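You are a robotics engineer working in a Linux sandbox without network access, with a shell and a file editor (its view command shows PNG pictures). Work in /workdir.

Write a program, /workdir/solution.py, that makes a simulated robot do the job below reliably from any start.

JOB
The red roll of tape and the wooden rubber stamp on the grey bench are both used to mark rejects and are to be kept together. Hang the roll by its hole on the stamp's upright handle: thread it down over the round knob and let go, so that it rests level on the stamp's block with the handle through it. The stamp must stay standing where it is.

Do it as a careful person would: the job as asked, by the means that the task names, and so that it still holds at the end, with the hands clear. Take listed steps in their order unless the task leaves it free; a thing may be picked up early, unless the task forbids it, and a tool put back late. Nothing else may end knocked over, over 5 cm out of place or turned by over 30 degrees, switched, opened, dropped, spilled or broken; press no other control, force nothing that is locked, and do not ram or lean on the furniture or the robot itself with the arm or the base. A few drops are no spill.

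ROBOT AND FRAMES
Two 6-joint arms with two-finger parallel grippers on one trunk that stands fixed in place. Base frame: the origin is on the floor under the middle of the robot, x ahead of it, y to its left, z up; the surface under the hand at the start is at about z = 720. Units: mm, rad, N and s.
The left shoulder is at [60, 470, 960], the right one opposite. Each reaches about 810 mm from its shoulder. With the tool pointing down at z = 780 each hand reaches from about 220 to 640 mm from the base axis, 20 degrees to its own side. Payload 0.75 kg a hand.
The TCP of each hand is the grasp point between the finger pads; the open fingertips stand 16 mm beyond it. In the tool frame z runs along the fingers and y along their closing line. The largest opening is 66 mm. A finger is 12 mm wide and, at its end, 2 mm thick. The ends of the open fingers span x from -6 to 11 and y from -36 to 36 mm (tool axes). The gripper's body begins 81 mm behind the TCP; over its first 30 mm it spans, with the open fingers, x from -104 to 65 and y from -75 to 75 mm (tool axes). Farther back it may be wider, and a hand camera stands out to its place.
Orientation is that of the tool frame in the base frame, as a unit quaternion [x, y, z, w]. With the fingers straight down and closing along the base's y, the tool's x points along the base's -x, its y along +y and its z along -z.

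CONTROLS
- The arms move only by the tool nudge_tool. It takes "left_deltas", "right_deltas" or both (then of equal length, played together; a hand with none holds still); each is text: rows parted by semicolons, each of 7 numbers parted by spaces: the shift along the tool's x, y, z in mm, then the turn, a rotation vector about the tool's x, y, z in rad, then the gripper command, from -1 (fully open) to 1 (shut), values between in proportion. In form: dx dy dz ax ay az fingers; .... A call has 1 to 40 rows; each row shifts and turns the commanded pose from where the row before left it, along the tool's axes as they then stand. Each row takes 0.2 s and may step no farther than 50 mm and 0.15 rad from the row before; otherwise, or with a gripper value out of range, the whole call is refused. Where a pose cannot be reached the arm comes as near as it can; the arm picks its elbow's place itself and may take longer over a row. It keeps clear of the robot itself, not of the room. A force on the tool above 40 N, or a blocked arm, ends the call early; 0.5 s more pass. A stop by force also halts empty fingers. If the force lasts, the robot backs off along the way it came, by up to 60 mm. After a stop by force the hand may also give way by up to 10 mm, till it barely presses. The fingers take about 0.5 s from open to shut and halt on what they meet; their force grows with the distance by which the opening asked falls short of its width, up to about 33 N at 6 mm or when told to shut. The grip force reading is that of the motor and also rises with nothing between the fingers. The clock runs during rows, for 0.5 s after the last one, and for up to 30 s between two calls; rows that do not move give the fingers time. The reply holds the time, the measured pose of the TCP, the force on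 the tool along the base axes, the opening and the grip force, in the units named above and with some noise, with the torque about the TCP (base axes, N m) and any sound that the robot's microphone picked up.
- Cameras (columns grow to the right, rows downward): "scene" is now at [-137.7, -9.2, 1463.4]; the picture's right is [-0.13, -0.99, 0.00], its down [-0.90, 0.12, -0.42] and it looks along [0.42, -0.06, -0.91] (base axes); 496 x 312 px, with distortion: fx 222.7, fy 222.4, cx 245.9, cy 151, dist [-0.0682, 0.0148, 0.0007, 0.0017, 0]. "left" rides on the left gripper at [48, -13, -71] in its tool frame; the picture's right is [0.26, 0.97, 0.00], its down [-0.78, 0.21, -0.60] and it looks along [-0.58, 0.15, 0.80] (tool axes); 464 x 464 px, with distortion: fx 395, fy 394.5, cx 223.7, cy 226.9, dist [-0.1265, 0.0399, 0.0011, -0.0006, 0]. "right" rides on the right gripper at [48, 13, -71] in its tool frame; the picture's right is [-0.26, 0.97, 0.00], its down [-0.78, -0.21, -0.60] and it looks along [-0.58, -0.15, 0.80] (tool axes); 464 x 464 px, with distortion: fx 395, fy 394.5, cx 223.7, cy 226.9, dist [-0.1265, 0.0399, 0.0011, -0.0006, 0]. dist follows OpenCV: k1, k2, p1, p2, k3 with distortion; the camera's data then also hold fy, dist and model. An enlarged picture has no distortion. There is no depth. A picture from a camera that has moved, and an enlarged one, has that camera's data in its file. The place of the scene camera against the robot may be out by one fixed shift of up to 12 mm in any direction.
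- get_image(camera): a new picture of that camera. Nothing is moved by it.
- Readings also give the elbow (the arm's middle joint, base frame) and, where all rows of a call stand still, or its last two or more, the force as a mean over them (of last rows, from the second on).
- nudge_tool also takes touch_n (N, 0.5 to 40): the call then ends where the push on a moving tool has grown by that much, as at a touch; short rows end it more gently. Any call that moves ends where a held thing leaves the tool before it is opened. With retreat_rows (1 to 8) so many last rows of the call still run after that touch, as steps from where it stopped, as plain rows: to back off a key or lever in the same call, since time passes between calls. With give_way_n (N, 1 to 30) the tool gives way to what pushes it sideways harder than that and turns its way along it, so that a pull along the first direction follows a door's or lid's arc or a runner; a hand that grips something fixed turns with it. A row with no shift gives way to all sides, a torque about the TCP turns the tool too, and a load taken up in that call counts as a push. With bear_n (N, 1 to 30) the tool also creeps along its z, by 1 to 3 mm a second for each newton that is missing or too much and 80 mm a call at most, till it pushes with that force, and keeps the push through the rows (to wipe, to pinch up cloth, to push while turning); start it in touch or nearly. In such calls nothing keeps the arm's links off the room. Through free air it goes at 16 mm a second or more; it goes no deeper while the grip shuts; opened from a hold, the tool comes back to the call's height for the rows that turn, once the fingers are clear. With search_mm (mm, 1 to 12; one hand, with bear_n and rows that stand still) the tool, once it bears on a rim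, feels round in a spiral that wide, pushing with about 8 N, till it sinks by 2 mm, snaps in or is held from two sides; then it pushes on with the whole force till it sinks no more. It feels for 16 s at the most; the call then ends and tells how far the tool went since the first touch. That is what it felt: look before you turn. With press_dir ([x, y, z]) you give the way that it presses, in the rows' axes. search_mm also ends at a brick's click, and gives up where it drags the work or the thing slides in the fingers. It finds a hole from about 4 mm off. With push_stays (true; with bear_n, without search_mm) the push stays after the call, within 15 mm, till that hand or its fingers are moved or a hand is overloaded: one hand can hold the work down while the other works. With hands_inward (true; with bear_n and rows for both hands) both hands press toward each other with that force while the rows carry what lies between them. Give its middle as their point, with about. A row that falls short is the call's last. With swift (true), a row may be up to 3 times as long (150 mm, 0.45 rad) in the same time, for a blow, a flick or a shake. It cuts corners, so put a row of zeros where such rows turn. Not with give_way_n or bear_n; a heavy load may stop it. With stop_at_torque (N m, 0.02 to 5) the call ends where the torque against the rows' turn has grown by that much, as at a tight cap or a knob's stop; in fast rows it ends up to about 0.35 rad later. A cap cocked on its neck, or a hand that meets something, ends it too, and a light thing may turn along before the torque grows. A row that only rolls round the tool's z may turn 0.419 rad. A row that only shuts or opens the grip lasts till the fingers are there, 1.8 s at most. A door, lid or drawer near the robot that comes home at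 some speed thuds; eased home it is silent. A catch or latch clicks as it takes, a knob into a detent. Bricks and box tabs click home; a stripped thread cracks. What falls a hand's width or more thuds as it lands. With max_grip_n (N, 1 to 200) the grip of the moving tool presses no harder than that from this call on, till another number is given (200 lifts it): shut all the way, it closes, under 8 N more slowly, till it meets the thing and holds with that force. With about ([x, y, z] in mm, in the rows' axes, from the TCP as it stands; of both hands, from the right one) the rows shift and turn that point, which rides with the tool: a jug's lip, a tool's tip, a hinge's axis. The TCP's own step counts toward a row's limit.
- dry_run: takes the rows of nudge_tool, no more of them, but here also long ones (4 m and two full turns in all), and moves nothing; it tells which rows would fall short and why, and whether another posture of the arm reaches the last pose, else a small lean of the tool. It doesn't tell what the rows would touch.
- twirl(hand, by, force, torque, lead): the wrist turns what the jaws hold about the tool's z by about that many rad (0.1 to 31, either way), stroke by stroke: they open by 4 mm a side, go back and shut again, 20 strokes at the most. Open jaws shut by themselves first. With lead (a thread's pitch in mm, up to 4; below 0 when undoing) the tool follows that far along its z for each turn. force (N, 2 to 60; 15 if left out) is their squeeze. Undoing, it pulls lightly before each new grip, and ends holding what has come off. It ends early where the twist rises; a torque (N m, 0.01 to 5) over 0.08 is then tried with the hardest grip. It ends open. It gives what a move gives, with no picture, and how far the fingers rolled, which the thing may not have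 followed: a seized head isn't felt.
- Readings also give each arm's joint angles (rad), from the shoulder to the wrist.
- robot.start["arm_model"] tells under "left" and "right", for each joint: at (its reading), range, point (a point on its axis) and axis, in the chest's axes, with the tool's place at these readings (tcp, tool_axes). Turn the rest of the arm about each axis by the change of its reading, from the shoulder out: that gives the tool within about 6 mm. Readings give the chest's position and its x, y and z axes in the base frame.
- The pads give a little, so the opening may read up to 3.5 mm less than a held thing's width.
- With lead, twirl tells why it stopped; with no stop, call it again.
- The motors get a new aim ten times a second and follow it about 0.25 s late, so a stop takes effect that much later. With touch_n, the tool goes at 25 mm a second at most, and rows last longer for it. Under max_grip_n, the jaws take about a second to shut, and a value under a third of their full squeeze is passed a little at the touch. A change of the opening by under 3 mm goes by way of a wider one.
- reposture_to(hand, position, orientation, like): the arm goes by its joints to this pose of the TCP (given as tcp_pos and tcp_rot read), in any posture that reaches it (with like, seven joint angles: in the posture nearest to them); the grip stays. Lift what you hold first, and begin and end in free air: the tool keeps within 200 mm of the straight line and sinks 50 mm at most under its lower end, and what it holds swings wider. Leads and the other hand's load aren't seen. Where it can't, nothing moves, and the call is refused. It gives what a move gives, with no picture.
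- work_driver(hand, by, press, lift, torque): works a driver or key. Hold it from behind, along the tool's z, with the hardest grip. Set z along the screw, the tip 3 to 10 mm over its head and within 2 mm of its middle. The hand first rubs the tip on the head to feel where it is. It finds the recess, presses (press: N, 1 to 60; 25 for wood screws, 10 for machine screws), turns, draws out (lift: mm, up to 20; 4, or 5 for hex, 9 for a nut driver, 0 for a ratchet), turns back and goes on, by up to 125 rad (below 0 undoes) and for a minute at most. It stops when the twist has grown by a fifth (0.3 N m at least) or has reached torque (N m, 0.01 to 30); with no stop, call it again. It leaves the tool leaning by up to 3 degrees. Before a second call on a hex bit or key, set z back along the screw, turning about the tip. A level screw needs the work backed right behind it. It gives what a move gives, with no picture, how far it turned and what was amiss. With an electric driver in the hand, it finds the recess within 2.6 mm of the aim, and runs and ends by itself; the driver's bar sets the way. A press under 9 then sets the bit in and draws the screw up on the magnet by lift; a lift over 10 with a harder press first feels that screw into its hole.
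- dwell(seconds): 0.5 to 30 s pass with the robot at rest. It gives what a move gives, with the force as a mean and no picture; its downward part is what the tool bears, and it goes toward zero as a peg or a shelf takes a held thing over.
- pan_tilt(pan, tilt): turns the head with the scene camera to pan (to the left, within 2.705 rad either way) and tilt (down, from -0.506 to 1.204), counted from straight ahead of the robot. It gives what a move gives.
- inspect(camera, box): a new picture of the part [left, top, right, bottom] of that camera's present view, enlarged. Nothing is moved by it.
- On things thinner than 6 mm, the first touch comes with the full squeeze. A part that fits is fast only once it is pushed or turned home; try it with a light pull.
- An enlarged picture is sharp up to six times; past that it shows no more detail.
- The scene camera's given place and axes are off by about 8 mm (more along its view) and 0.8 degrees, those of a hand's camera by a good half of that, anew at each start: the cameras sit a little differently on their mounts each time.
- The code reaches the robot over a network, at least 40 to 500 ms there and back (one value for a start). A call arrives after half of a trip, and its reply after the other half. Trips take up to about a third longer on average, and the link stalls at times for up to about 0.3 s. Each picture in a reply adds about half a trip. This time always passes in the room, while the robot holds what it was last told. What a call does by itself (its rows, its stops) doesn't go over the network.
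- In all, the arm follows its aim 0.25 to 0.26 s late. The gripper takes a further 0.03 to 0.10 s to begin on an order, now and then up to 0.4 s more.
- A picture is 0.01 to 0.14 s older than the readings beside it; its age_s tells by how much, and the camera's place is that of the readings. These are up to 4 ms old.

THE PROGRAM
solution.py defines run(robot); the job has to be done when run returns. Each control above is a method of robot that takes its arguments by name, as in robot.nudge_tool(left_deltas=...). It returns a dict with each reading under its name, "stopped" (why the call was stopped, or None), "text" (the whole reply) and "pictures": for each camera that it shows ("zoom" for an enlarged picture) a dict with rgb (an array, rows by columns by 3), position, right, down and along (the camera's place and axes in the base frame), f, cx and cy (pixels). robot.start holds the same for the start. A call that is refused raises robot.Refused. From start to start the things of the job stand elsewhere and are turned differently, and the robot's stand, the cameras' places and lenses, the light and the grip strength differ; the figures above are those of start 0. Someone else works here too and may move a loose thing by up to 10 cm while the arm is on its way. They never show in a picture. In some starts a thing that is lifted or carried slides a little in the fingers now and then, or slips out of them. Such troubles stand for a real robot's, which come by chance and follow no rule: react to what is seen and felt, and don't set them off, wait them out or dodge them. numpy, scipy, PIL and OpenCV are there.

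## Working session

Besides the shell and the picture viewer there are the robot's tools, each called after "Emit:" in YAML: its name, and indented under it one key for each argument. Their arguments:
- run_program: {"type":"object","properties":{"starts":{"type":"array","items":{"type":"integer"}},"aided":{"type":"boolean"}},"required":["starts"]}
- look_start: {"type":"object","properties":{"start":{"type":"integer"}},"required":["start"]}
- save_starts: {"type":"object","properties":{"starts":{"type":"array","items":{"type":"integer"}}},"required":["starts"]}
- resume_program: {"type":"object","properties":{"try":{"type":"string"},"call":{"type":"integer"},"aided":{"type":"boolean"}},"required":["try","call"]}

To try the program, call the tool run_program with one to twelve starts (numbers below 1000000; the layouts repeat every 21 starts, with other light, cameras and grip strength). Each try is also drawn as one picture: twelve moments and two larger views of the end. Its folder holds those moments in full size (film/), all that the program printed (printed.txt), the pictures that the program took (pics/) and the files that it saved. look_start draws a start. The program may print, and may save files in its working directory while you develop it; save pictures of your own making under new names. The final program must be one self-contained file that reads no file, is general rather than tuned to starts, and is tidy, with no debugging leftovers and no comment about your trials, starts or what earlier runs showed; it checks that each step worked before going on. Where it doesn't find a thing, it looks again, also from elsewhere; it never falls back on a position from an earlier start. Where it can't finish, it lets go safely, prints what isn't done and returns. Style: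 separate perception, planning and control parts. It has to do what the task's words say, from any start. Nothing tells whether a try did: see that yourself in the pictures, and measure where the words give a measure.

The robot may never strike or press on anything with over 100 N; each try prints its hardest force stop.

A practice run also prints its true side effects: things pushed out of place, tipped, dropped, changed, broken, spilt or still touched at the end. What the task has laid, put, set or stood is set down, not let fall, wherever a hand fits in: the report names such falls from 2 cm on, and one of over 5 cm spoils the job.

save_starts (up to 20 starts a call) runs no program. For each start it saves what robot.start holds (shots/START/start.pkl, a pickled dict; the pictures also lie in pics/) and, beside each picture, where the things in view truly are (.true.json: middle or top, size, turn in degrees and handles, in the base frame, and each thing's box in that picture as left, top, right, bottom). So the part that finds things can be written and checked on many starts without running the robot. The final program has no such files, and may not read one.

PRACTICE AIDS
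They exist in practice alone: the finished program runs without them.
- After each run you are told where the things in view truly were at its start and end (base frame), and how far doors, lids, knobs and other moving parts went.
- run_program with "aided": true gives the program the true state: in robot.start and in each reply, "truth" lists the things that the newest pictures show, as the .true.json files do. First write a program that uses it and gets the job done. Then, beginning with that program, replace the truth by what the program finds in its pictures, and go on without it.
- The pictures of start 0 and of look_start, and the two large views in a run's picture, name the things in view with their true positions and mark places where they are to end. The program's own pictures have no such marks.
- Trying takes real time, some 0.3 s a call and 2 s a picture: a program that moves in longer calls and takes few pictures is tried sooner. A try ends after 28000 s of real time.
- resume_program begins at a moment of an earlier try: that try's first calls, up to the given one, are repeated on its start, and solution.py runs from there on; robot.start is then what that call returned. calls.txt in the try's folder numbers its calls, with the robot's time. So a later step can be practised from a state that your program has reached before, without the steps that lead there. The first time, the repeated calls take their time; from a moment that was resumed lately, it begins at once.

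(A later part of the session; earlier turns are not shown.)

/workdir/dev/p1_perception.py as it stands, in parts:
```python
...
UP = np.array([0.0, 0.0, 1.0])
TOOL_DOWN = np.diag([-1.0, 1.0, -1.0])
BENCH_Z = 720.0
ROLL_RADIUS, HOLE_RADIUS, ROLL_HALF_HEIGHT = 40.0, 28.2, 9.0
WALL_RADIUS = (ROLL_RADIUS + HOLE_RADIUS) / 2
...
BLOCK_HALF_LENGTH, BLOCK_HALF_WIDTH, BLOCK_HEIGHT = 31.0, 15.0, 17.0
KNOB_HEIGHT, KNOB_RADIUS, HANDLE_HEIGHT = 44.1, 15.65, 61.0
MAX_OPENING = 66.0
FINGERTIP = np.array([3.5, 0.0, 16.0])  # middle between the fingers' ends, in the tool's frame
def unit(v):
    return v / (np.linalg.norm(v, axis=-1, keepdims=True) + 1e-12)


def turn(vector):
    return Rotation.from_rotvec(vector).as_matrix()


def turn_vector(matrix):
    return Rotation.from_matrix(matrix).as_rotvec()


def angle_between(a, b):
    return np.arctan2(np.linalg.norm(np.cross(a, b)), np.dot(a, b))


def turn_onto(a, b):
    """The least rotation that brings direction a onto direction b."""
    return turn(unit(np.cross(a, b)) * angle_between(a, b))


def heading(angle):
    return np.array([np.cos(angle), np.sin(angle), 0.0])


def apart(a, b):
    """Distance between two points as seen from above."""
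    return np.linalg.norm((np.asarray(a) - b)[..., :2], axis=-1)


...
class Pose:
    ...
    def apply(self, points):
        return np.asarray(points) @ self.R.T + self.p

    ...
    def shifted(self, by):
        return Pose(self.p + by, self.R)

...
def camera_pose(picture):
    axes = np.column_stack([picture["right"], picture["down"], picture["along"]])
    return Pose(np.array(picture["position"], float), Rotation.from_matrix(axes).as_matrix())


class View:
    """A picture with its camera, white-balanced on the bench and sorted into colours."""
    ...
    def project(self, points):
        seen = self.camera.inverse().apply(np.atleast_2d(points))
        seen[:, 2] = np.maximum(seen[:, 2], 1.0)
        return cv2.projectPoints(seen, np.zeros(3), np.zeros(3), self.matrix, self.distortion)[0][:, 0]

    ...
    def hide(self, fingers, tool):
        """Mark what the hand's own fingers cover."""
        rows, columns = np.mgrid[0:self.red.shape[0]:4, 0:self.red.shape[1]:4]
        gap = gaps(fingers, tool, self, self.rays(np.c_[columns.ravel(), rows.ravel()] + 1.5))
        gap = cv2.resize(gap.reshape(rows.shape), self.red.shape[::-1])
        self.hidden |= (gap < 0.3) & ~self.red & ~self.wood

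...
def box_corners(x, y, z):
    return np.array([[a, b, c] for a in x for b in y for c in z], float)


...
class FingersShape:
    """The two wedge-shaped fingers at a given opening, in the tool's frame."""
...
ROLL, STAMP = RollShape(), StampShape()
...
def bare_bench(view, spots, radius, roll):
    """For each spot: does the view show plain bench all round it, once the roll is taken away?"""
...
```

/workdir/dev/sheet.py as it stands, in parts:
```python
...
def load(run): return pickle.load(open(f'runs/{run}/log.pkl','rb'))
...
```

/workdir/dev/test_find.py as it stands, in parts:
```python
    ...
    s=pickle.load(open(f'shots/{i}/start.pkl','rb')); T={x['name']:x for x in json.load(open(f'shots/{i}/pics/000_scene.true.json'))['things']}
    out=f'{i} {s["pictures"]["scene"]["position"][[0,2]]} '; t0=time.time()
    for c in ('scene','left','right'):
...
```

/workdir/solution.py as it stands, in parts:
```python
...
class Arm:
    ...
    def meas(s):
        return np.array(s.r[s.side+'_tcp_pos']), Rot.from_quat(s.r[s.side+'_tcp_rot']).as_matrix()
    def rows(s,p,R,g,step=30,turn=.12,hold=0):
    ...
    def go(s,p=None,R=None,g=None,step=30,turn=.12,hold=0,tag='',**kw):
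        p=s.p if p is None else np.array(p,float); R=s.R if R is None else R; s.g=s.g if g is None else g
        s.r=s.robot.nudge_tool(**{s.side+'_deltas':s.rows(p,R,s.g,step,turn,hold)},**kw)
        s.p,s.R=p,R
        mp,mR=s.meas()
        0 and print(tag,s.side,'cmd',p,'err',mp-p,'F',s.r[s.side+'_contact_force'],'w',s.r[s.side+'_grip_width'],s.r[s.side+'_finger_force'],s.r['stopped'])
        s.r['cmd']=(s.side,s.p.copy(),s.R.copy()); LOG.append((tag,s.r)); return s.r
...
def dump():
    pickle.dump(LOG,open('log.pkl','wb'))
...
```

```bash
cd /workdir; cat > dev/p2_planning.py <<'E'

# ======================================================================================
# Planning
# ======================================================================================

TRAVEL_Z = 860.0  # the TCP's height for moves across the bench
GRIP_DEPTH = 13.0  # how far the fingertips reach down the roll's wall
GRASP_OPENING = 32.0
LEANS = np.radians([13.0, 19.0, 25.0])  # of the roll as it is threaded
KNOB_CLEARANCE = 14.0  # under the roll as it comes over the knob

# Outermost points of the gripper's body and of its camera, in the tool's frame.
HAND_POINTS = np.array([[-125.0, 0, -140], [0, 80, -85], [0, -80, -85], [65, 0, -60]])
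BASE_PLATE_X = 150.0  # the front edge of the robot's own plate


class Kinematics:
    """One arm's joints, from the model that the robot reports."""
    JOINTS = [0, 1, 3, 4, 5, 6]

    def __init__(self, start, side):
        model = start["arm_model"][side]
        chest = Pose(np.array(start["chest position"]), np.array(start["chest axes"]).T)
        self.at = np.array(model["at"])[self.JOINTS]
        self.points = chest.apply(np.array(model["point"])[self.JOINTS])
        self.axes = unit(np.array(model["axis"])[self.JOINTS] @ chest.R.T)
        self.tool = chest @ Pose(np.array(model["tcp"]), np.array(model["tool_axes"]).T)
        self.tool.R = Rotation.from_matrix(self.tool.R).as_matrix()
        self.shoulder = self.points[1]
        # Keep off the stops, the stretched elbow and the straight wrist.
        self.low, self.high = (np.array(model["range"])[self.JOINTS] + [0.15, -0.15]).T
        self.low[2:5] = 0.3, -1.3, 0.25
        self.high[3] = 1.3

    def forward(self, q):
        """The tool's pose and the Jacobian."""
        link = Pose(np.zeros(3), np.eye(3))
        points, axes = [], []
        for point, axis, R in zip(self.points, self.axes, turn(self.axes * (q - self.at)[:, None])):
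            points.append(link.apply(point))
            axes.append(link.R @ axis)
            link = link @ Pose(point - R @ point, R)
        tool = link @ self.tool
        return tool, np.hstack([np.cross(axes, tool.p - np.array(points)), axes]).T

    def inverse(self, pose, q):
        """Joint angles for the pose, found from q on, or None."""
        for _ in range(25):
            tool, jacobian = self.forward(q)
            error = np.r_[pose.p - tool.p, turn_vector(pose.R @ tool.R.T)]
            step = np.linalg.lstsq(jacobian, error, rcond=None)[0]
            if np.abs(step).max() < 1e-4:
                return q + step
            q = q + step / max(1.0, np.abs(step[:5]).max() / 0.4)
        return None

    def posture(self, pose):
        """Joint angles within the comfortable range for the pose, or None."""
        wrist = pose.apply([0, 0, -np.linalg.norm(self.tool.p - self.points[4])])
        if np.linalg.norm(wrist - self.shoulder) > np.linalg.norm(np.diff(self.points[[1, 2, 4]], axis=0), axis=1).sum():
            return None
        seed = self.at.copy()
        seed[5] += turn_vector(pose.R @ self.tool.R.T) @ self.axes[5]
        q = self.inverse(pose, seed)
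        if q is None:
            return None
        q[5] = (q[5] + np.pi) % (2 * np.pi) - np.pi
        return q if ((self.low < q) & (q < self.high)).all() else None


def awkwardness(arm, tool):
    """What speaks against a pose: strained joints, the hand's bulk near the plate or far ahead."""
    q = arm.posture(tool)
    if q is None:
        return np.inf
    ahead = tool.apply(HAND_POINTS)[:, 0]
    return (4 * max(0, 0.7 - q[2]) + 2 * max(0, abs(q[5]) - 2.2) + 2 * max(0, 0.6 - q[4])
            + max(0, BASE_PLATE_X + 20 - ahead.min()) / 10 + (ahead.max() - tool.p[0]) / 200)


def cheapest(options):
    """The best of some (cost, plan) pairs as such a pair; the plan is None if none is feasible."""
    return min((o for o in options if np.isfinite(o[0])), key=lambda o: o[0], default=(np.inf, None))


def plan_look(arm, point, distance, like=None, aim=(0.0, -0.2, 1.0)):
    """A pose, turned like the given one if possible, whose camera has the point before it."""
    like = (like or arm.pose).R
    options = []
    for tip in (0.0, 0.3, 0.6):
        for R in [like] + [turn(yaw * UP) @ TOOL_DOWN for yaw in np.arange(12) * np.pi / 6]:
            R = turn(unit(np.cross(point - arm.kinematics.shoulder, UP)) * tip) @ R
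            camera = Pose(np.zeros(3), R) @ arm.camera
            tool = Pose(point - camera.apply(distance * unit(np.array(aim))), R)
            tool = tool.shifted(camera.R @ aim * min(0, (TRAVEL_Z - 10 - tool.p[2]) / (camera.R @ aim)[2]))
            options.append((awkwardness(arm, tool) + np.linalg.norm(turn_vector(R @ like.T)), tool))
        best = cheapest(options)[1]
        if best:
            return best
    return None


def roll_frame(centre, normal, toward_grip):
    """The roll's frame: z through its hole, y toward the place where it is pinched."""
    x = unit(np.cross(toward_grip, normal))
    return Pose(np.array(centre, float), np.column_stack([x, np.cross(normal, x), normal]))


def grip_of(roll, tool):
    """The roll's frame in the tool's."""
    normal = roll.axis * -np.sign(roll.axis @ tool.axis)
    return tool.inverse() @ roll_frame(roll.p, normal, tool.apply(FINGERTIP) - roll.p)


def pinch(arm, tip=0.0):
    """The grip to aim for, with the roll on the camera's side and the tool tipped about its y."""
    side = np.sign(arm.camera.p[1])
    normal = turn([0, tip, 0]) @ -UP
    centre = FINGERTIP + [0, side * WALL_RADIUS, 0] + normal * (GRIP_DEPTH - ROLL_HALF_HEIGHT)
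    return roll_frame(centre, normal, [0, -side, 0])


def grasp_pose(roll, bearing, grip):
    return roll_frame(roll.p, roll.axis, heading(bearing)) @ grip.inverse()


def plan_grasp(arm, roll, stamp):
    """Cost and (bearing of the pinched place from the roll's middle, grip) for picking up the roll."""
    to_shoulder = arm.kinematics.shoulder - roll.p
    for tips in ((0.0,), (-0.25, 0.25), (-0.5, 0.5)):
        options = []
        for tip in tips:
            grip = pinch(arm, tip)
            for offset in np.arange(-8, 8) * np.pi / 8:
                bearing = np.arctan2(to_shoulder[1], to_shoulder[0]) + offset
                tool = grasp_pose(roll, bearing, grip)
                low_parts = tool.apply([[0, 0, -40], [65, 0, -60]])
                crowding = max(0, 85 - apart(low_parts, stamp.p).min()) / 8
                strain = max(awkwardness(arm, tool), awkwardness(arm, tool.shifted(100 * UP)))
                options.append((strain + crowding + 0.2 * abs(offset) + 8 * abs(tip), (bearing, grip)))
        cost, plan = cheapest(options)
        if plan:
            break
    return cost, plan


@dataclass
class Threading:
    """How the roll goes over the handle: the pinched place's bearing in the stamp's frame, and the lean."""
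    bearing: float
    lean: float

    def roll_pose(self, stamp, height):
        """The roll about the handle, pinched side low, its middle that high over the block."""
        out = heading(self.bearing)
        normal = UP * np.cos(self.lean) + out * np.sin(self.lean)
        return stamp @ roll_frame([0, 1.5 * out[1], height], normal, out)

    @property
    def hover(self):
        return HANDLE_HEIGHT + ROLL_HALF_HEIGHT + KNOB_CLEARANCE

    @staticmethod
    def seat(roll, stamp):
        """The height of the roll's middle at which, as it is turned, it meets the block."""
        normal = stamp.R.T @ roll.axis
        rise = np.abs(normal[:2]) @ [BLOCK_HALF_LENGTH - 1, BLOCK_HALF_WIDTH - 1]
        return (ROLL_HALF_HEIGHT + rise) / abs(normal[2])


def plan_threading(arm, stamp, grip):
    """Cost and Threading. Across the block the roll has room, so it is pinched on that side if possible."""
    for lean in LEANS:
        options = []
        for bearing in np.arange(24) * np.pi / 12:
            way = Threading(bearing, lean)
            strain = max(awkwardness(arm, way.roll_pose(stamp, height) @ grip.inverse())
                         for height in (ROLL_HALF_HEIGHT, way.hover + 15))
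            options.append((strain + 1.5 * abs(np.cos(bearing)) + 15 * (lean - LEANS[0]), way))
        cost, way = cheapest(options)
        if way:
            break
    return cost, way


def plan_relay(view, giver, grip, taker, roll, stamp):
    """A bare spot where one arm can set the roll down and the other pick it up, or None."""
    nearest = min(roll.p[0], stamp.p[0]) - 60
    spots = box_corners(np.arange(nearest, nearest + 260, 20), np.arange(-160, 161, 20), (BENCH_Z,))
    spots = spots[apart(spots, stamp.p) > 105]
    spots = spots[bare_bench(view, spots, ROLL_RADIUS + 20, roll)]
    stretch = np.maximum(*(apart(spots, arm.kinematics.shoulder) for arm in (giver, taker)))
    costs = (np.maximum(stretch - 550, 0) + np.maximum(140 - apart(spots, stamp.p), 0)
             + np.maximum(BASE_PLATE_X + 130 - spots[:, 0], 0) + 0.1 * apart(spots, roll.p))
    for spot in spots[np.argsort(costs)[:8]]:
        lying = Pose(spot + ROLL_HALF_HEIGHT * UP, np.eye(3))
        if plan_set_down(giver, lying, grip, stamp) and plan_grasp(taker, lying, stamp)[1]:
            return lying
    return None


def plan_set_down(arm, lying, grip, stamp):
    """The tool's pose that lays the held roll there, or None."""
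    options = []
    for bearing in np.arange(16) * np.pi / 8:
        tool = grasp_pose(lying, bearing, grip)
        crowding = max(0, 85 - apart(tool.apply([[0, 0, -40], [65, 0, -60]]), stamp.p).min()) / 8
        strain = max(awkwardness(arm, tool), awkwardness(arm, tool.shifted(100 * UP)))
        options.append((strain + crowding + 0.3 * np.linalg.norm(turn_vector(tool.R @ arm.pose.R.T)), tool))
    return cheapest(options)[1]


def hangs_level(roll, stamp):
    """Does the roll rest level on the block, with the handle through it?"""
    place = stamp.inverse().apply(roll.p)
    return (abs(place[2] - ROLL_HALF_HEIGHT) < 5 and apart(place, np.zeros(3)) < 16
            and angle_between(roll.axis, stamp.axis) < np.radians(5))

E
cat > dev/p3_control.py <<'E'

# ======================================================================================
# Control
# ======================================================================================

class Setback(Exception):
    """A step did not work; the job goes on from a fresh look."""


class Arm:
    """One arm. Poses are the read ones, with the tool's slant put right by what its camera saw."""
    # Half of the band in which friction holds each joint against its motor.
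    PLAY = np.array([0.003, 0.018, 0.008, 0.002, 0.004, 0.003])

    def __init__(self, robot, side):
        self.robot, self.side = robot, side
        self.kinematics = Kinematics(robot.start, side)
        self.level = np.eye(3)
        self.note(robot.start)
        self.aim = self.read
        self.bias = np.zeros(6)
        self.squeeze = -1.0
        self.mount = self.read.inverse() @ camera_pose(robot.start["pictures"][side])
        self.camera = self.mount
        self.calibrated = False

    def note(self, reply):
        self.read = Pose(np.array(reply[self.side + "_tcp_pos"]),
                         Rotation.from_quat(reply[self.side + "_tcp_rot"]).as_matrix())
        self.joints = np.array(reply[self.side + "_joint angles"])[Kinematics.JOINTS]
        self.opening = reply[self.side + "_grip_width"]

    @property
    def pose(self):
        return Pose(self.read.p, self.level @ self.read.R)

    def posture(self, pose):
        return self.kinematics.posture(Pose(pose.p, self.level.T @ pose.R))

    def angles(self, read_pose, near=None):
        q = self.kinematics.inverse(read_pose, self.joints if near is None else near)
        if q is None:
            raise Setback(f"the {self.side} arm does not reach that far")
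        return q

    # -- moving --------------------------------------------------------------------------

    def send(self, aims, rest):
        """Play commanded poses as rows, then so many rows of rest."""
        rows, last = [], self.aim
        for aim in aims:
            shift, twist = aim.p - last.p, turn_vector(last.R.T @ aim.R)
            parts = 1 + int(max(np.linalg.norm(shift) / 45, np.linalg.norm(twist) / 0.145))
            for k in range(parts):
                rows.append((np.r_[(last.R @ turn(twist * k / parts)).T @ shift, twist] / parts))
            last = aim
        rows += [np.zeros(6)] * rest
        for first in range(0, len(rows), 40):
            text = ";".join(" ".join(f"{v:.5f}" for v in (*row, self.squeeze)) for row in rows[first:first + 40])
            reply = self.robot.nudge_tool(**{self.side + "_deltas": text})
            self.note(reply)
            if reply["stopped"]:
                self.take_aim_here()
                raise Setback(f"the {self.side} arm was stopped: {reply['stopped']}")
        self.aim = last

    def take_aim_here(self):
        """After a stop the commanded pose is unknown: set it to where the tool is."""
        self.aim, self.bias = self.read, np.zeros(6)
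        try:
            self.note(self.robot.reposture_to(hand=self.side, position=self.read.p.tolist(),
                                              orientation=Rotation.from_matrix(self.read.R).as_quat().tolist(),
                                              like=np.insert(self.joints, 2, 0.0).tolist()))
        except self.robot.Refused:
            pass

    def glide(self, goal, pace, rest):
        """One straight move to a read pose, with each joint led by its friction."""
        start, q = self.read, self.angles(self.read)
        end = self.kinematics.posture(goal)
        end = self.angles(goal) if end is None else end
        lead = self.angles(self.aim) - q
        count = 1 + int(max(np.linalg.norm(goal.p - start.p) / pace, np.abs(end - q).max() / 0.13))
        first, aims, way = q, [], np.zeros(6)
        for share in np.arange(1, count + 1) / count:
            between = first + share * (end - first)
            pose = Pose(start.p + share * (goal.p - start.p), self.kinematics.forward(between)[0].R)
            step = self.angles(pose, between) - q
            way = np.where(np.abs(step) > 0.001 / count, np.sign(step), way)
            q = q + step
            aims.append(self.kinematics.forward(q + np.where(way != 0, self.bias + way * self.PLAY, lead))[0])
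        self.send(aims, rest)

        reached = self.angles(self.read)
        lead = self.angles(self.aim) - reached
        slid = (way != 0) & (np.abs(reached - first) > 0.002)
        self.bias = np.where(slid, lead - way * self.PLAY, np.clip(self.bias, lead - self.PLAY, lead + self.PLAY))

    def move(self, pose, within=np.inf, pace=25.0):
        """Go straight to the pose and, given a tolerance, correct what is left."""
        goal = Pose(pose.p, self.level.T @ pose.R)
        for _ in range(3):
            self.glide(goal, pace, rest=1)
            if np.linalg.norm(self.read.p - goal.p) < within:
                break

    def travel(self, pose):
        """Go up, across and down to the pose."""
        if self.pose.p[2] < TRAVEL_Z - 25:
            self.move(self.pose.shifted((TRAVEL_Z - self.pose.p[2]) * UP))
        if pose.p[2] < TRAVEL_Z - 25:
            self.move(pose.shifted((TRAVEL_Z - pose.p[2]) * UP), pace=35.0)
        self.move(pose, pace=35.0)

    def park(self):
        shoulder = self.kinematics.shoulder
        place = np.array([shoulder[0] + 270, 0.8 * shoulder[1], TRAVEL_Z + 130])
        if np.linalg.norm(self.pose.p - place) > 40:
            self.travel(Pose(place, TOOL_DOWN))

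    def set_opening(self, width):
        self.squeeze = float(np.clip(1 - 2 * width / MAX_OPENING, -1, 1))
        self.send([], rest=3)

    # -- seeing --------------------------------------------------------------------------

    def look(self):
        """A view from the hand. The first good sight of the fingertips calibrates the camera's place."""
        picture = self.robot.get_image(camera=self.side)["pictures"][self.side]
        self.read = camera_pose(picture) @ self.mount.inverse()
        view = View(picture, self.pose @ self.camera)
        if not self.calibrated and self.opening > GRASP_OPENING - 5:
            seen = sight_fingers(view, self.pose, self.opening)
            if seen:
                self.camera, self.calibrated = seen.inverse() @ view.camera, True
                view.camera = self.pose @ self.camera
        if self.calibrated:
            view.hide(FingersShape(self.opening), self.pose)
        return view

    def level_by(self, upright, view):
        """Take a thing that stands on the bench as the plumb line; gives its corrected pose."""
        R = turn_onto(upright.axis, UP)
        correction = Pose(self.read.p - R @ self.read.p, R)
        self.level = R @ self.level
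        view.camera = correction @ view.camera
        return correction @ upright


class Job:
    ROUNDS = 10
    MOST_SLANT = np.radians(10)  # a thing that seems to slant more than this really does

    def __init__(self, robot):
        self.robot = robot
        self.arms = [Arm(robot, "left"), Arm(robot, "right")]
        self.holder = None  # the arm that has the roll
        self.grip = None  # the held roll's frame in the tool's
        self.roll = self.stamp = None  # where they were last seen to stand

    def other(self, arm):
        return self.arms[arm is self.arms[0]]

    # -- finding the things --------------------------------------------------------------

    def scene_view(self):
        """The bench in front of the robot, enlarged from the scene camera."""
        self.robot.pan_tilt(pan=0.0, tilt=1.0)
        picture = self.robot.get_image(camera="scene")["pictures"]["scene"]
        corners = View(picture).project(box_corners((200, 600), (-400, 400), (BENCH_Z,)))
        box = np.clip([corners.min(0), corners.max(0)], 0, picture["rgb"].shape[1::-1])
        return View(self.robot.inspect(camera="scene", box=box.astype(int).ravel().tolist())["pictures"]["zoom"])

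    def surveys(self):
        """Views of the bench from one place after another, with empty hands."""
        for arm in self.arms:
            arm.park()
        yield self.scene_view()
        for ahead, aside in ((330, 60), (280, 260), (480, 120), (200, 60)):
            for arm in self.arms:
                point = np.array([ahead, aside * np.sign(arm.kinematics.shoulder[1]), BENCH_Z])
                stand = plan_look(arm, point, 380, aim=(0.0, -0.1, 1.0))
                if stand:
                    self.other(arm).park()
                    arm.travel(stand)
                    yield arm.look()

    def search(self):
        """Find whichever of the two things is not placed."""
        for view in self.surveys():
            roll, stamp = find(ROLL, view), find(STAMP, view)
            self.roll = self.roll or roll and roll.pose
            self.stamp = self.stamp or stamp and stamp.pose
            if self.roll and self.stamp:
                return
        raise Setback("the roll is not in sight" if self.stamp else "the stamp is not in sight")

    def examine(self, arm, shape, rough, like=None):
        """Bring the arm's camera before a thing and give its pose, or None if it is not about."""
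        self.other(arm).park()
        for distance in (200, 200, 330):
            stand = plan_look(arm, rough.apply(shape.middle), distance, like)
            if stand is None:
                return None
            arm.travel(stand)
            view = arm.look()
            seen = find(shape, view)
            if seen is None:
                continue
            moved = apart(seen.pose.p, rough.p)
            rough = seen.pose
            if seen.whole and moved < 50 and distance < 300:
                break
        else:
            if seen is None:
                return None
        seen = track(shape, view, rough, (5, 0.2, 0.2), 2.0) or seen
        slant = angle_between(turn_onto(seen.pose.axis, UP) @ arm.level @ UP, UP)
        return arm.level_by(seen.pose, view) if slant < self.MOST_SLANT else seen.pose

    # -- the steps -----------------------------------------------------------------------

    def check_grip(self, view=None):
        """Measure how the roll lies in the fingers now."""
        arm = self.holder
        view = view or arm.look()
        held = track(ROLL, view, arm.pose @ self.grip, (6, 0.2, 0.2)) if arm.opening > 5 else None
        if held is None or apart(grip_of(held.pose, arm.pose).p, FINGERTIP) > ROLL_RADIUS + 8:
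            if arm.opening > 5:
                raise Setback("the held roll cannot be made out")
            self.holder = self.roll = None
            arm.travel(arm.pose.shifted(max(0, TRAVEL_Z - arm.pose.p[2]) * UP))
            arm.set_opening(MAX_OPENING)
            raise Setback("the roll has left the fingers")
        self.grip = grip_of(held.pose, arm.pose)

    def pick(self, arm):
        plan = plan_grasp(arm, self.roll, self.stamp)[1]
        self.roll = self.examine(arm, ROLL, self.roll, grasp_pose(self.roll, *plan))
        if self.roll is None:
            raise Setback("the roll is no longer where it was")
        plan = plan_grasp(arm, self.roll, self.stamp)[1]
        if plan is None:
            raise Setback(f"the roll is out of the {arm.side} hand's reach")
        arm.set_opening(GRASP_OPENING)

        def above(height):
            return grasp_pose(self.roll, *plan).shifted(height * self.roll.axis)

        def error_at(height):
            seen = track(ROLL, arm.look(), self.roll, (6, 0.03, 0.1))
            if seen is None or np.linalg.norm(seen.pose.p - self.roll.p) > 20:
                self.roll = None
                self.withdraw(arm)
                raise Setback("the roll has moved")
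            self.roll = seen.pose
            return arm.pose.p - above(height).p

        arm.travel(above(55))
        error_at(55)
        for height, aside, along in ((25, 3.0, 6.0), (0, 2.5, 1.5)):
            for _ in range(3):
                arm.move(above(height), within=2.0, pace=12.0)
                error = error_at(height)
                if apart(error, np.zeros(3)) < aside and abs(error[2]) < along:
                    break
        arm.set_opening(0)
        self.holder, self.grip = arm, grip_of(self.roll, arm.pose)
        arm.move(arm.pose.shifted(22 * UP), pace=12.0)
        self.check_grip()

    def withdraw(self, arm):
        """Draw the fingers straight back and up, and open them."""
        arm.move(arm.pose.shifted(-45 * arm.pose.axis), pace=10.0)
        arm.move(arm.pose.shifted(max(0, TRAVEL_Z - arm.pose.p[2]) * UP))
        arm.set_opening(MAX_OPENING)

    def release(self, gap):
        arm, self.holder = self.holder, None
        self.roll = arm.pose @ self.grip
        arm.set_opening(arm.opening + gap)
        self.withdraw(arm)

    def set_down(self, lying):
        """Lay the held roll on the bench."""
        arm = self.holder
        down = plan_set_down(arm, lying, self.grip, self.stamp)
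        if down is None:
            raise Setback("the place for the roll is out of reach")
        bearing = (down @ self.grip).R[:, 1]
        if apart(down.p, arm.pose.p) > 25:
            arm.travel(down.shifted(100 * UP))
        for height in (20, -2):
            self.check_grip()
            arm.move(roll_frame(lying.p + height * UP, UP, bearing) @ self.grip.inverse(), pace=12.0)
        self.release(14)

    def watch_stamp(self, freedom):
        """One look past the held roll: how it lies in the fingers, and where the stamp stands."""
        view = self.holder.look()
        self.check_grip(view)
        seen = track(STAMP, view, self.stamp, freedom)
        if seen:
            self.stamp = seen.pose
        return seen

    def thread(self, way):
        """Lower the held roll over the knob onto the block, and let go."""
        arm = self.holder

        def tool_at(height):
            return way.roll_pose(self.stamp, height) @ self.grip.inverse()

        def error_at(height):
            return self.stamp.R.T @ ((arm.pose @ self.grip).p - way.roll_pose(self.stamp, height).p)

        arm.travel(tool_at(way.hover + 10))
        if not self.watch_stamp((8, 0.02, 0.05)):
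            raise Setback("the stamp is no longer where it was")
        seat = way.seat(way.roll_pose(self.stamp, 0), self.stamp) + 1.0
        for height, aside, along in ((way.hover - 6, 2.5, 5), (KNOB_HEIGHT, 2.5, 5), (seat + 10, 1.5, 4), (seat, 2.0, 2)):
            for _ in range(3):
                arm.move(tool_at(height), within=1.5, pace=8.0)
                self.watch_stamp((3, 0.01, 0.03) if height > KNOB_HEIGHT else (1.5, 0.01, 0.02))
                error = error_at(height)
                if apart(error, np.zeros(3)) < aside and abs(error[2]) < along:
                    break
        self.release(7)

    def hung(self, arm):
        """Look at the result."""
        stamp = None
        for distance in (170, 230):
            stand = plan_look(arm, self.stamp.apply(STAMP.middle), distance)
            if stand is None:
                break
            arm.travel(stand)
            view = arm.look()
            stamp = track(STAMP, view, self.stamp, (8, 0.02, 0.1))
            roll = track(ROLL, view, self.stamp.shifted(ROLL_HALF_HEIGHT * UP), (10, 0.2, 0.1)) or find(ROLL, view)
            self.roll = roll and roll.pose
            if stamp and roll and hangs_level(roll.pose, stamp.pose):
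                return True
        self.stamp = stamp and stamp.pose
        return False

    def attempt(self):
        """One go at the job from the present state; tells whether it is done."""
        if self.holder:
            self.set_down(self.roll)
        if not (self.roll and self.stamp):
            self.search()

        grasps = {arm: plan_grasp(arm, self.roll, self.stamp) for arm in self.arms}
        threadings = {arm: plan_threading(arm, self.stamp, pinch(arm)) for arm in self.arms}
        hanger = min(self.arms, key=lambda arm: min(grasps[arm][0], 2.0) + threadings[arm][0])
        if threadings[hanger][1] is None:
            raise Setback("no hand reaches the stamp")

        if grasps[hanger][0] > 2.0 and grasps[self.other(hanger)][0] < grasps[hanger][0]:
            giver = self.other(hanger)
            spots = (plan_relay(view, giver, grasps[giver][1][1], hanger, self.roll, self.stamp) for view in self.surveys())
            spot = next(filter(None, spots), None)
            if spot is None:
                raise Setback("there is no bare spot that both hands reach")
            self.pick(giver)
            self.set_down(Pose(np.r_[spot.p[:2], self.roll.p[2]], spot.R))
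            self.roll = Pose(self.roll.p, np.eye(3))

        like = threadings[hanger][1].roll_pose(self.stamp, 0) @ pinch(hanger).inverse()
        self.stamp = self.examine(hanger, STAMP, self.stamp, like)
        if self.stamp is None:
            raise Setback("the stamp is no longer where it was")
        self.pick(hanger)
        way = plan_threading(hanger, self.stamp, self.grip)[1]
        if way is None:
            raise Setback("the stamp is out of reach with this grip")
        self.thread(way)
        return self.hung(hanger)

    def run(self):
        for _ in range(self.ROUNDS):
            try:
                if self.attempt():
                    print("Done: the roll rests level on the stamp's block, the handle through it.")
                    return
            except Setback as setback:
                print(f"Setback: {setback}.")
        print("Not done.")


def run(robot):
    Job(robot).run()
E
cat > dev/p4_debug.py <<'E'


# ---- development only ----
import pickle as _pk, traceback as _tb
np.set_printoptions(precision=1, suppress=True, linewidth=200)
_LOG=[]; _T={}; _N=[0,0]
class _Spy:
    def __init__(s,r): s._r=r; s.start=r.start; s.Refused=r.Refused; _LOG.append(('start',{},r.start)); _note(r.start)
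    def __getattr__(s,n):
        f=getattr(s._r,n)
        def g(**k):
            r=f(**k); _LOG.append((n,k,r)); _note(r); _N[0]+=1; _N[1]=r.get('clock',_N[1]); return r
        return g
def _note(r):
    for x in r.get('truth') or []:
        if x['name'].startswith(('roll','rubber')):
            k=x['name'][:2]; _T[k]=x
def _truth():
    if len(_T)<2: return ''
    a,b=_T['ro'],_T['ru']; R=turn(np.radians(b['yaw'])*UP)
    return f"T rel{R.T@(np.array(a['centre'])-b['centre']+[0,0,22])} tilt {a['tilt']} st{b['centre']} {b['tilt']}"
def _say(*a): print(f'[{_N[0]} {_N[1]:.0f}s]',*a)
_run=run; _track=track; _find=find; _watch=Job.watch_stamp; _sf=sight_fingers; _cg=Job.check_grip; _mv=Arm.move; _hl=hangs_level; _cmp=compare
_last=[None]
def compare(*a):
    _last[0]=_cmp(*a); return _last[0]
def _s(s): return 'None' if s is None else f'{s.pose.p} ax{np.degrees(s.pose.axis[:2])} m{s.match:.2f} o{s.overlap:.2f} s{s.shown:.2f} sd{s.spread[:3].max():.1f}/{np.degrees(s.spread[3:5].max()):.1f}'
def track(shape,*a):
    _last[0]=None; s=_track(shape,*a); _say('track',shape.name,_s(s),'' if s else _s(_last[0])); return s
def find(shape,*a):
    s=_find(shape,*a); _say('find',shape.name,_s(s)); return s
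def sight_fingers(v,t,o):
    s=_sf(v,t,o); _say('fingers',s and t.inverse().apply(s.p)); return s
def hangs_level(r,s):
    _say('RESULT',s.inverse().apply(r.p),np.degrees(angle_between(r.axis,s.axis)).round(1),_truth()); return _hl(r,s)
def _w(self,*a,**k):
    s=_watch(self,*a,**k); r=self.holder.pose@self.grip
    _say('   rel',self.stamp.inverse().apply(r.p),np.degrees(angle_between(r.axis,self.stamp.axis)).round(1),_truth()); return s
def _c(self,*a,**k):
    _cg(self,*a,**k); _say('   grip',self.grip.p,np.degrees(self.grip.axis[:2]),'w',self.holder.opening)
def _m(self,pose,*a,**k):
    n=_N[0]; _mv(self,pose,*a,**k); _say('move',self.side,pose.p,'err',self.pose.p-pose.p,'n',_N[0]-n)
Job.watch_stamp=_w; Job.check_grip=_c; Arm.move=_m
def run(robot):
    try: _run(_Spy(robot))
    except Exception: print(_tb.format_exc())
    finally: _pk.dump(_LOG,open('log.pkl','wb'))
E
cat > dev/build.sh <<'E'
cd /workdir; cat dev/p1_perception.py dev/p2_planning.py dev/p3_control.py > dev/final.py
if [ "$1" = final ]; then cp dev/final.py solution.py; else cat dev/final.py dev/p4_debug.py > solution.py; fi
python3 -m py_compile solution.py
E
sh dev/build.sh; cat > dev/test_plan.py <<'E'
import sys,json,time,pickle; sys.path.insert(0,'dev')
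from final import *
np.set_printoptions(precision=2,suppress=True,linewidth=200)
class R: pass
for i in range(21):
    r=R(); r.start=s=pickle.load(open(f'shots/{i}/start.pkl','rb')); T={x['name']:x for x in json.load(open(f'shots/{i}/pics/000_scene.true.json'))['things']}
    roll=Pose(np.array(T['roll of marking tape']['centre']),np.eye(3)); st=Pose(np.r_[T['rubber stamp']['centre'][:2],737],turn(np.radians(T['rubber stamp']['yaw'])*UP))
    t0=time.time(); out=f'{i} '
    for side in ('left','right'):
        a=Arm(r,side); c,p=plan_grasp(a,roll,st); c2,w=plan_threading(a,st,pinch(a))
        out+=f'| {side} grasp {c:.1f} '+(f'{np.degrees(p[0]):.0f} ' if p else '')+f'thread {c2:.1f} '+(f'{np.degrees(w.bearing):.0f} {np.degrees(w.lean):.0f} q{a.posture(w.roll_pose(st,12)@pinch(a).inverse())}' if w else '')
    print(out,f'{time.time()-t0:.1f}s')
E
python3 dev/test_plan.py
```

```text
0 | left grasp inf thread 0.6 270 13 q[0.82 0.82 1.37 0.27 0.88 0.26]| right grasp 0.6 -140 thread 0.5 90 13 q[0.98 0.81 1.38 0.06 0.72 1.34] 0.2s
1 | left grasp 5.4 181 thread 0.9 255 13 q[ 1.16  0.71  1.59 -0.21  0.66  2.35]| right grasp 0.4 -151 thread 0.5 90 13 q[ 0.93  1.01  0.97  0.22  1.25 -0.44] 0.6s
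2 | left grasp 2.5 98 thread 0.6 90 13 q[ 0.63  0.72  1.58  0.3   0.83 -0.04]| right grasp 0.4 -149 thread 3.6 270 25 q[1.04 1.05 0.98 0.04 0.68 1.48] 0.5s
3 | left grasp inf thread 0.5 90 13 q[ 0.53  0.62  1.78  0.27  0.86 -0.66]| right grasp 0.4 -156 thread inf  0.4s
4 | left grasp inf thread 0.6 90 13 q[ 0.63  0.95  1.09  0.26  1.09 -0.04]| right grasp 0.3 -149 thread 3.5 270 25 q[0.92 1.05 0.98 0.07 0.68 1.42] 0.6s
5 | left grasp 2.5 39 thread 0.4 90 13 q[ 0.93  0.9   1.21  0.1   1.24 -1.19]| right grasp 0.7 -28 thread 1.4 60 13 q[1.03 1.06 0.87 0.22 1.11 0.4 ] 0.5s
6 | left grasp 0.4 146 thread 0.5 90 13 q[ 0.78  0.64  1.74  0.26  0.88 -0.67]| right grasp 0.4 -149 thread 2.6 300 19 q[ 1.28  1.03  0.96 -0.19  0.85  2.14] 0.5s
7 | left grasp inf thread 0.9 285 13 q[ 1.11  0.88  1.25 -0.04  1.24 -1.73]| right grasp 0.5 -155 thread 0.6 270 13 q[1.13 0.85 1.3  0.14 0.79 1.03] 0.4s
8 | left grasp inf thread 0.4 270 13 q[ 0.85  0.86  1.28  0.08  1.22 -1.26]| right grasp 0.9 -35 thread 2.0 180 13 q[ 1.14  1.06  0.87 -0.02  0.98  1.66] 0.3s
9 | left grasp 5.4 179 thread 0.5 90 13 q[ 0.84  0.62  1.79 -0.05  0.51  1.74]| right grasp 0.4 -150 thread 3.4 180 19 q[ 1.05  1.05  0.94 -0.08  0.83  1.81] 0.5s
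10 | left grasp inf thread 0.4 90 13 q[ 1.    0.86  1.28  0.1   1.21 -1.2 ]| right grasp 0.5 -155 thread 1.0 75 13 q[1.07 1.01 0.97 0.24 1.09 0.25] 0.4s
11 | left grasp 4.4 45 thread 0.6 270 13 q[0.62 0.71 1.6  0.28 0.71 0.46]| right grasp 0.4 -150 thread inf  0.4s
12 | left grasp inf thread 0.6 270 13 q[0.9  0.85 1.3  0.27 0.95 0.1 ]| right grasp 0.9 -131 thread 0.4 90 13 q[ 1.07  0.71  1.6  -0.05  0.61  1.75] 0.5s
13 | left grasp inf thread 0.5 90 13 q[0.76 0.67 1.67 0.15 0.59 1.06]| right grasp 0.4 -136 thread 3.1 225 19 q[0.96 1.02 0.99 0.11 0.81 1.26] 0.5s
14 | left grasp inf thread 0.3 90 13 q[ 1.02  0.82  1.37 -0.09  0.74  1.92]| right grasp 0.4 -154 thread 0.5 270 13 q[ 0.8   0.99  1.03  0.25  1.15 -0.14] 0.4s
15 | left grasp 0.5 136 thread 0.4 270 13 q[ 0.67  0.87  1.26  0.05  1.23 -1.39]| right grasp 0.5 -141 thread inf  0.4s
16 | left grasp 2.6 49 thread 0.6 90 13 q[ 0.66  0.64  1.75  0.33  0.78 -0.2 ]| right grasp 0.4 -148 thread 3.5 270 25 q[ 1.16  1.03  1.01 -0.15  0.68  1.88] 0.6s
17 | left grasp inf thread 0.4 270 13 q[ 0.66  0.74  1.54  0.24  0.99 -0.64]| right grasp 0.4 -141 thread inf  0.4s
18 | left grasp 0.5 137 thread 0.9 255 13 q[ 0.97  0.89  1.22 -0.18  0.86  2.33]| right grasp 0.5 -142 thread 1.0 300 13 q[ 0.96  0.9   1.19 -0.14  0.85  2.14] 0.3s
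19 | left grasp 5.4 185 thread 0.6 270 13 q[0.7  0.83 1.35 0.27 0.89 0.25]| right grasp 0.4 -154 thread 0.6 90 13 q[0.93 1.06 0.87 0.1  1.   1.16] 0.4s
20 | left grasp inf thread 0.5 90 13 q[ 0.69  1.04  0.92  0.2   1.31 -0.65]| right grasp 0.6 -154 thread 2.6 300 19 q[ 1.03  1.03  0.97 -0.09  0.82  1.83] 0.4s
```

Emit:
run_program:
  starts: [0]
  aided: true

```text
start 0: the program ran to its end; ended at 56 s after 44 calls; force stops 0; side effects: none; picture: runs/006_start0/film.png
truly, at the start (base frame, mm): roll of marking tape middle [341.0, -238.0, 729.0], turned 152.0 degrees; rubber stamp middle [367.0, 25.0, 759.0], turned 157.0 degrees; test button middle [492.0, -390.0, 772.0], slid to -0.0 (shut 0.0, open 4.0); circuit board middle [517.0, -220.0, 729.0], turned -86.0 degrees; lid middle [617.0, 160.0, 930.0], turned -70.0 degrees; flash button middle [492.0, -440.0, 772.0], slid to -0.0 (shut 0.0, open 4.0); small white cup middle [517.0, 0.0, 759.0], turned -90.0 degrees; hex key middle [592.0, -260.0, 722.0], turned -85.0 degrees; battery pack middle [557.0, -100.0, 731.0], turned -80.0 degrees; water bottle middle [617.0, 160.0, 826.0], turned -70.0 degrees; tester lid middle [628.0, -470.0, 800.0], turned to -0.0 degrees (shut 0.0, open 100.0)
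truly, at the end (base frame, mm): roll of marking tape middle [365.0, 24.0, 746.0], turned 174.0 degrees; rubber stamp middle [368.0, 29.0, 759.0], turned 156.0 degrees; small white cup middle [517.0, 0.0, 759.0], turned -90.0 degrees; battery pack middle [557.0, -100.0, 731.0], turned -80.0 degrees; inspect button middle [550.0, 420.0, 787.0], slid to -0.0 (shut 0.0, open 4.0); water bottle middle [617.0, 160.0, 826.0], turned -70.0 degrees; lid middle [617.0, 160.0, 930.0], turned -70.0 degrees; aluminium plate middle [507.0, 270.0, 721.0], turned -96.0 degrees; circuit board middle [517.0, -220.0, 729.0], turned -86.0 degrees; reset button middle [630.0, 395.0, 787.0], slid to -0.0 (shut 0.0, open 4.0); main switch middle [550.0, 600.0, 791.0], turned to 0.0 degrees (shut 0.0, open 90.0); battery pack middle [687.0, -35.0, 731.0], turned -95.0 degrees; aluminium plate middle [607.0, 290.0, 721.0], turned -82.0 degrees; hex key middle [592.0, -260.0, 722.0], turned -85.0 degrees; circuit board middle [757.0, 50.0, 729.0], turned 3.0 degrees
truly, parts that move: test button slides from 0 (shut) to 4 (open) mm: -0 at the start, -0 to -0 on the way, -0 at the end; flash button slides from 0 (shut) to 4 (open) mm: -0 at the start, -0 to -0 on the way, -0 at the end; tester lid turns from 0 (shut) to 100 (open) degrees: -0 at the start, -0 to -0 on the way, -0 at the end; inspect button slides from 0 (shut) to 4 (open) mm: -0 at the start, -0 to -0 on the way, -0 at the end; engrave button slides from 0 (shut) to 4 (open) mm: -0 at the start, -0 to -0 on the way, -0 at the end; main switch turns from 0 (shut) to 90 (open) degrees: 0 at the start, 0 to 0 on the way, 0 at the end; tester lid clamp turns from 0 (shut) to 90 (open) degrees: 90 at the start, 90 to 90 on the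 way, 90 at the end; sprung pin bed slides from 0 (shut) to 1 (open) mm: -0 at the start, -0 to -0 on the way, -0 at the end
 
[24 33s]    rel [ 0.9 -6.4 92.3] 14.2 T rel[-2.   4.6 91. ] tilt 13 st[367.0, 25.0, 759.0] 0
[26 36s] move right [355.4  -0.8 815.5] err [-0.6  0.2 -0.6] n 2
[27 36s] track roll [366.4  31.9 811.1] ax[ -4.1 -10.6] m0.95 o0.96 s0.37 sd0.2/2.1 
[27 36s]    grip [ 0.6 32.9 11. ] [-0.2 -0.1] w 11.7
[27 36s] track stamp [366.8  32.  730.5] ax[2.2 1. ] m0.76 o0.95 s0.48 sd0.8/0.5 
[27 36s]    rel [-2.6 -2.9 80.5] 13.3 T rel[ 0.  0. 76.] tilt 11 st[367.0, 25.0, 759.0] 0
[28 37s] move right [357.8  -0.4 812.9] err [0.9 0.2 0.2] n 1
[29 37s] track roll [369.8  32.4 808.8] ax[ -3.4 -10.7] m0.95 o0.96 s0.37 sd0.2/2.1 
[29 37s]    grip [ 0.6 32.9 11. ] [-0.3 -0.1] w 11.7
[29 37s] track stamp [366.   32.1 730.7] ax[3.1 0.9] m0.82 o0.94 s0.46 sd0.7/0.5 
[29 37s]    rel [ 0.  -1.  78.2] 13.3 T rel[-3.3 -2.5 74. ] tilt 11 st[367.0, 25.0, 759.0] 0
[32 42s] move right [356.5  -1.1 779.2] err [ 0.5 -0.2 -1.7] n 3
[33 42s] track roll [367.8  31.4 774.1] ax[ -2.6 -12.2] m0.87 o0.97 s0.37 sd0.3/2.3 
[33 42s]    grip [ 0.8 33.  10.1] [-0.5 -1.2] w 11.7
[33 42s] track stamp [365.1  32.4 733.9] ax[2.8 0.1] m0.78 o0.97 s0.49 sd0.7/0.5 
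[33 42s]    rel [ 1.2 -0.7 40.3] 13.5 T rel[-1.8 -0.8 39. ] tilt 11 st[367.0, 25.0, 759.0] 0
[34 44s] move right [353.4  -1.  761.2] err [-1.1 -0.4 -0.9] n 1
[35 44s] track roll [363.7  30.8 757.1] ax[ -3.1 -12.4] m0.95 o0.97 s0.35 sd0.3/2.4 
[35 44s]    grip [ 1.  33.2  9.2] [-0.5 -2.6] w 11.7
[35 44s] track stamp [364.7  31.8 734.6] ax[2.1 0.5] m0.88 o0.98 s0.34 sd0.5/0.4 
[35 44s]    rel [-1.1 -1.9 22.4] 14.0 T rel[ 1.5  1.7 21. ] tilt 10 st[367.0, 25.0, 759.0] 0
[37 47s] move right [352.6  -1.6 751.9] err [-0.8 -0.6  0.6] n 2
[38 47s] track roll [363.5  30.2 748.7] ax[ -3.7 -11.1] m0.95 o0.96 s0.35 sd0.3/2.2 
[38 47s]    grip [ 1.  33.2  9.2] [-0.3 -2.8] w 11.7
[38 47s] track stamp [364.8  31.6 734.9] ax[1.6 0.5] m0.89 o0.98 s0.29 sd0.5/0.5 
[38 47s]    rel [-0.9 -2.1 13.8] 12.8 T rel[ 1.1  2.6 12. ] tilt 9 st[367.0, 25.0, 759.0] 0
[40 51s] move right [349.8  -7.7 797.2] err [ 1.1 -1.1 -2.6] n 1
[41 53s] move right [350.9  -8.8 860. ] err [-0.1 -1.1  0.7] n 1
[43 56s] move right [334.3  36.9 850. ] err [-2.6  2.1  1.8] n 1
[44 56s] track stamp [361.3  34.  738.4] ax[ 1.7 -0. ] m0.94 o0.97 s0.78 sd0.8/0.8 
[44 56s] track roll [361.3  29.4 742.7] ax[ 0.1 -0. ] m0.81 o0.95 s0.78 sd0.3/0.4 
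[44 56s] RESULT [ 2.  -4.2  4.3] 1.6 T rel[0.7 5.8 9. ] tilt 0 st[368.0, 29.0, 759.0] 0
Done: the roll rests level on the stamp's block, the handle through it.
```

```bash
cd /workdir; head -32 runs/006_start0/printed.txt | cut -c1-150; cat > dev/sheet.py <<'E'
import pickle,numpy as np,cv2,sys
def load(run): return pickle.load(open(f'runs/{run}/log.pkl','rb'))
def sheet(ims,cols=4,size=400,out='pics/t.png'):
    ims=[cv2.resize(i,(size,min(size,size*i.shape[0]//i.shape[1])),interpolation=cv2.INTER_AREA) for i in ims]
    ims=[cv2.copyMakeBorder(i,0,size-i.shape[0],0,0,0) for i in ims]
    while len(ims)%cols: ims.append(ims[0]*0)
    cv2.imwrite(out,np.vstack([np.hstack(ims[i:i+cols]) for i in range(0,len(ims),cols)])[...,::-1])
if __name__=='__main__':
    L=load(sys.argv[1]); a,b=(int(sys.argv[2]),int(sys.argv[3])) if len(sys.argv)>2 else (1,999); ims=[]
    for i,(n,k,r) in enumerate(L):
        if r.get('pictures') and a<=i<=b:
            im=list(r['pictures'].values())[0]['rgb'].copy(); cv2.putText(im,str(i),(5,25),0,.8,(255,255,0),2); ims.append(im)
    sheet(ims,5,300)
E
python3 dev/sheet.py 006_start0
```

```text
[1 3s] move left [330.2 376.1 990. ] err [-2.6 -0.6 -0.9] n 1
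[2 5s] move right [ 330.  -375.9  990. ] err [-1.6 -0.2  2. ] n 1
[5 6s] find roll [ 331.5 -229.9  739.6] ax[ 1.9 -0.6] m0.98 o0.91 s0.92 sd4.1/1.1
[5 6s] find stamp [367.8  31.  727.5] ax[0.6 0.8] m0.98 o0.91 s0.91 sd5.5/0.8
[6 11s] move right [330.5  32.7 857. ] err [ -0.3  -2.2 -13.4] n 1
[7 11s] fingers [ 3.2  1.4 -0.2]
[7 11s] find stamp [368.7  31.2 733.3] ax[-1.2 -1. ] m0.99 o0.98 s0.98 sd0.6/0.4
[7 11s] track stamp [368.7  31.2 733.3] ax[-1.2 -1. ] m0.99 o0.98 s0.98 sd0.6/0.4 
[8 15s] move right [ 317.6 -196.   850.8] err [2.8 3.5 4.5] n 1
[9 15s] find roll [ 339.7 -236.8  726.6] ax[-0.6  0.2] m0.99 o0.96 s0.98 sd0.3/0.5
[9 15s] track roll [ 339.7 -236.8  726.6] ax[-0.7  0.2] m1.00 o0.96 s0.98 sd0.3/0.5 
[11 18s] move right [ 314.4 -261.   860. ] err [-1.8  0.1  0.9] n 1
[12 20s] move right [ 314.4 -261.   793.2] err [-1.7 -3.2 -2.3] n 1
[13 20s] track roll [ 342.3 -236.   724.6] ax[-0.6  0.1] m1.00 o0.98 s0.51 sd0.3/0.7 
[14 22s] move right [ 318.  -260.5  761.4] err [1.  0.5 0.2] n 1
[15 22s] track roll [ 341.5 -234.6  725.1] ax[-0.2  0.1] m1.00 o0.98 s0.47 sd0.4/0.5 
[16 24s] move right [ 317.6 -259.2  737.1] err [ 0.7  0.8 -0.9] n 1
[17 24s] track roll [ 341.2 -233.1  727.5] ax[-1.7 -2.4] m0.82 o0.93 s0.37 sd0.3/0.6 
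[19 27s] move right [ 318.5 -257.9  758.4] err [-0.3 -0.4  1.1] n 1
[20 27s] track roll [ 343.  -236.8  748.3] ax[-0.7  0.5] m0.95 o0.95 s0.38 sd0.2/0.4 
[20 27s]    grip [ 0.2 32.9 11.4] [ 0.5 -0.2] w 11.7
[21 29s] move right [ 317.9 -258.1  860. ] err [-0.5 -0.1  0.5] n 1
[22 32s] move right [353.5  -4.4 860. ] err [-1.   0.2 -5.6] n 1
[23 33s] move right [353.5  -4.4 830.4] err [ 1.  -1.  -1.4] n 1
[24 33s] track roll [366.1  27.  825.7] ax[ -5.1 -11.7] m0.94 o0.97 s0.37 sd0.2/2.3 
[24 33s]    grip [ 0.5 32.9 11. ] [-0.2 -0. ] w 11.7
[24 33s] track stamp [366.2  31.6 733.3] ax[1.1 0.9] m0.98 o0.95 s0.41 sd0.7/0.6 
[24 33s]    rel [ 0.9 -6.4 92.3] 14.2 T rel[-2.   4.6 91. ] tilt 13 st[367.0, 25.0, 759.0] 0
[26 36s] move right [355.4  -0.8 815.5] err [-0.6  0.2 -0.6] n 2
[27 36s] track roll [366.4  31.9 811.1] ax[ -4.1 -10.6] m0.95 o0.96 s0.37 sd0.2/2.1 
[27 36s]    grip [ 0.6 32.9 11. ] [-0.2 -0.1] w 11.7
[27 36s] track stamp [366.8  32.  730.5] ax[2.2 1. ] m0.76 o0.95 s0.48 sd0.8/0.5 
```

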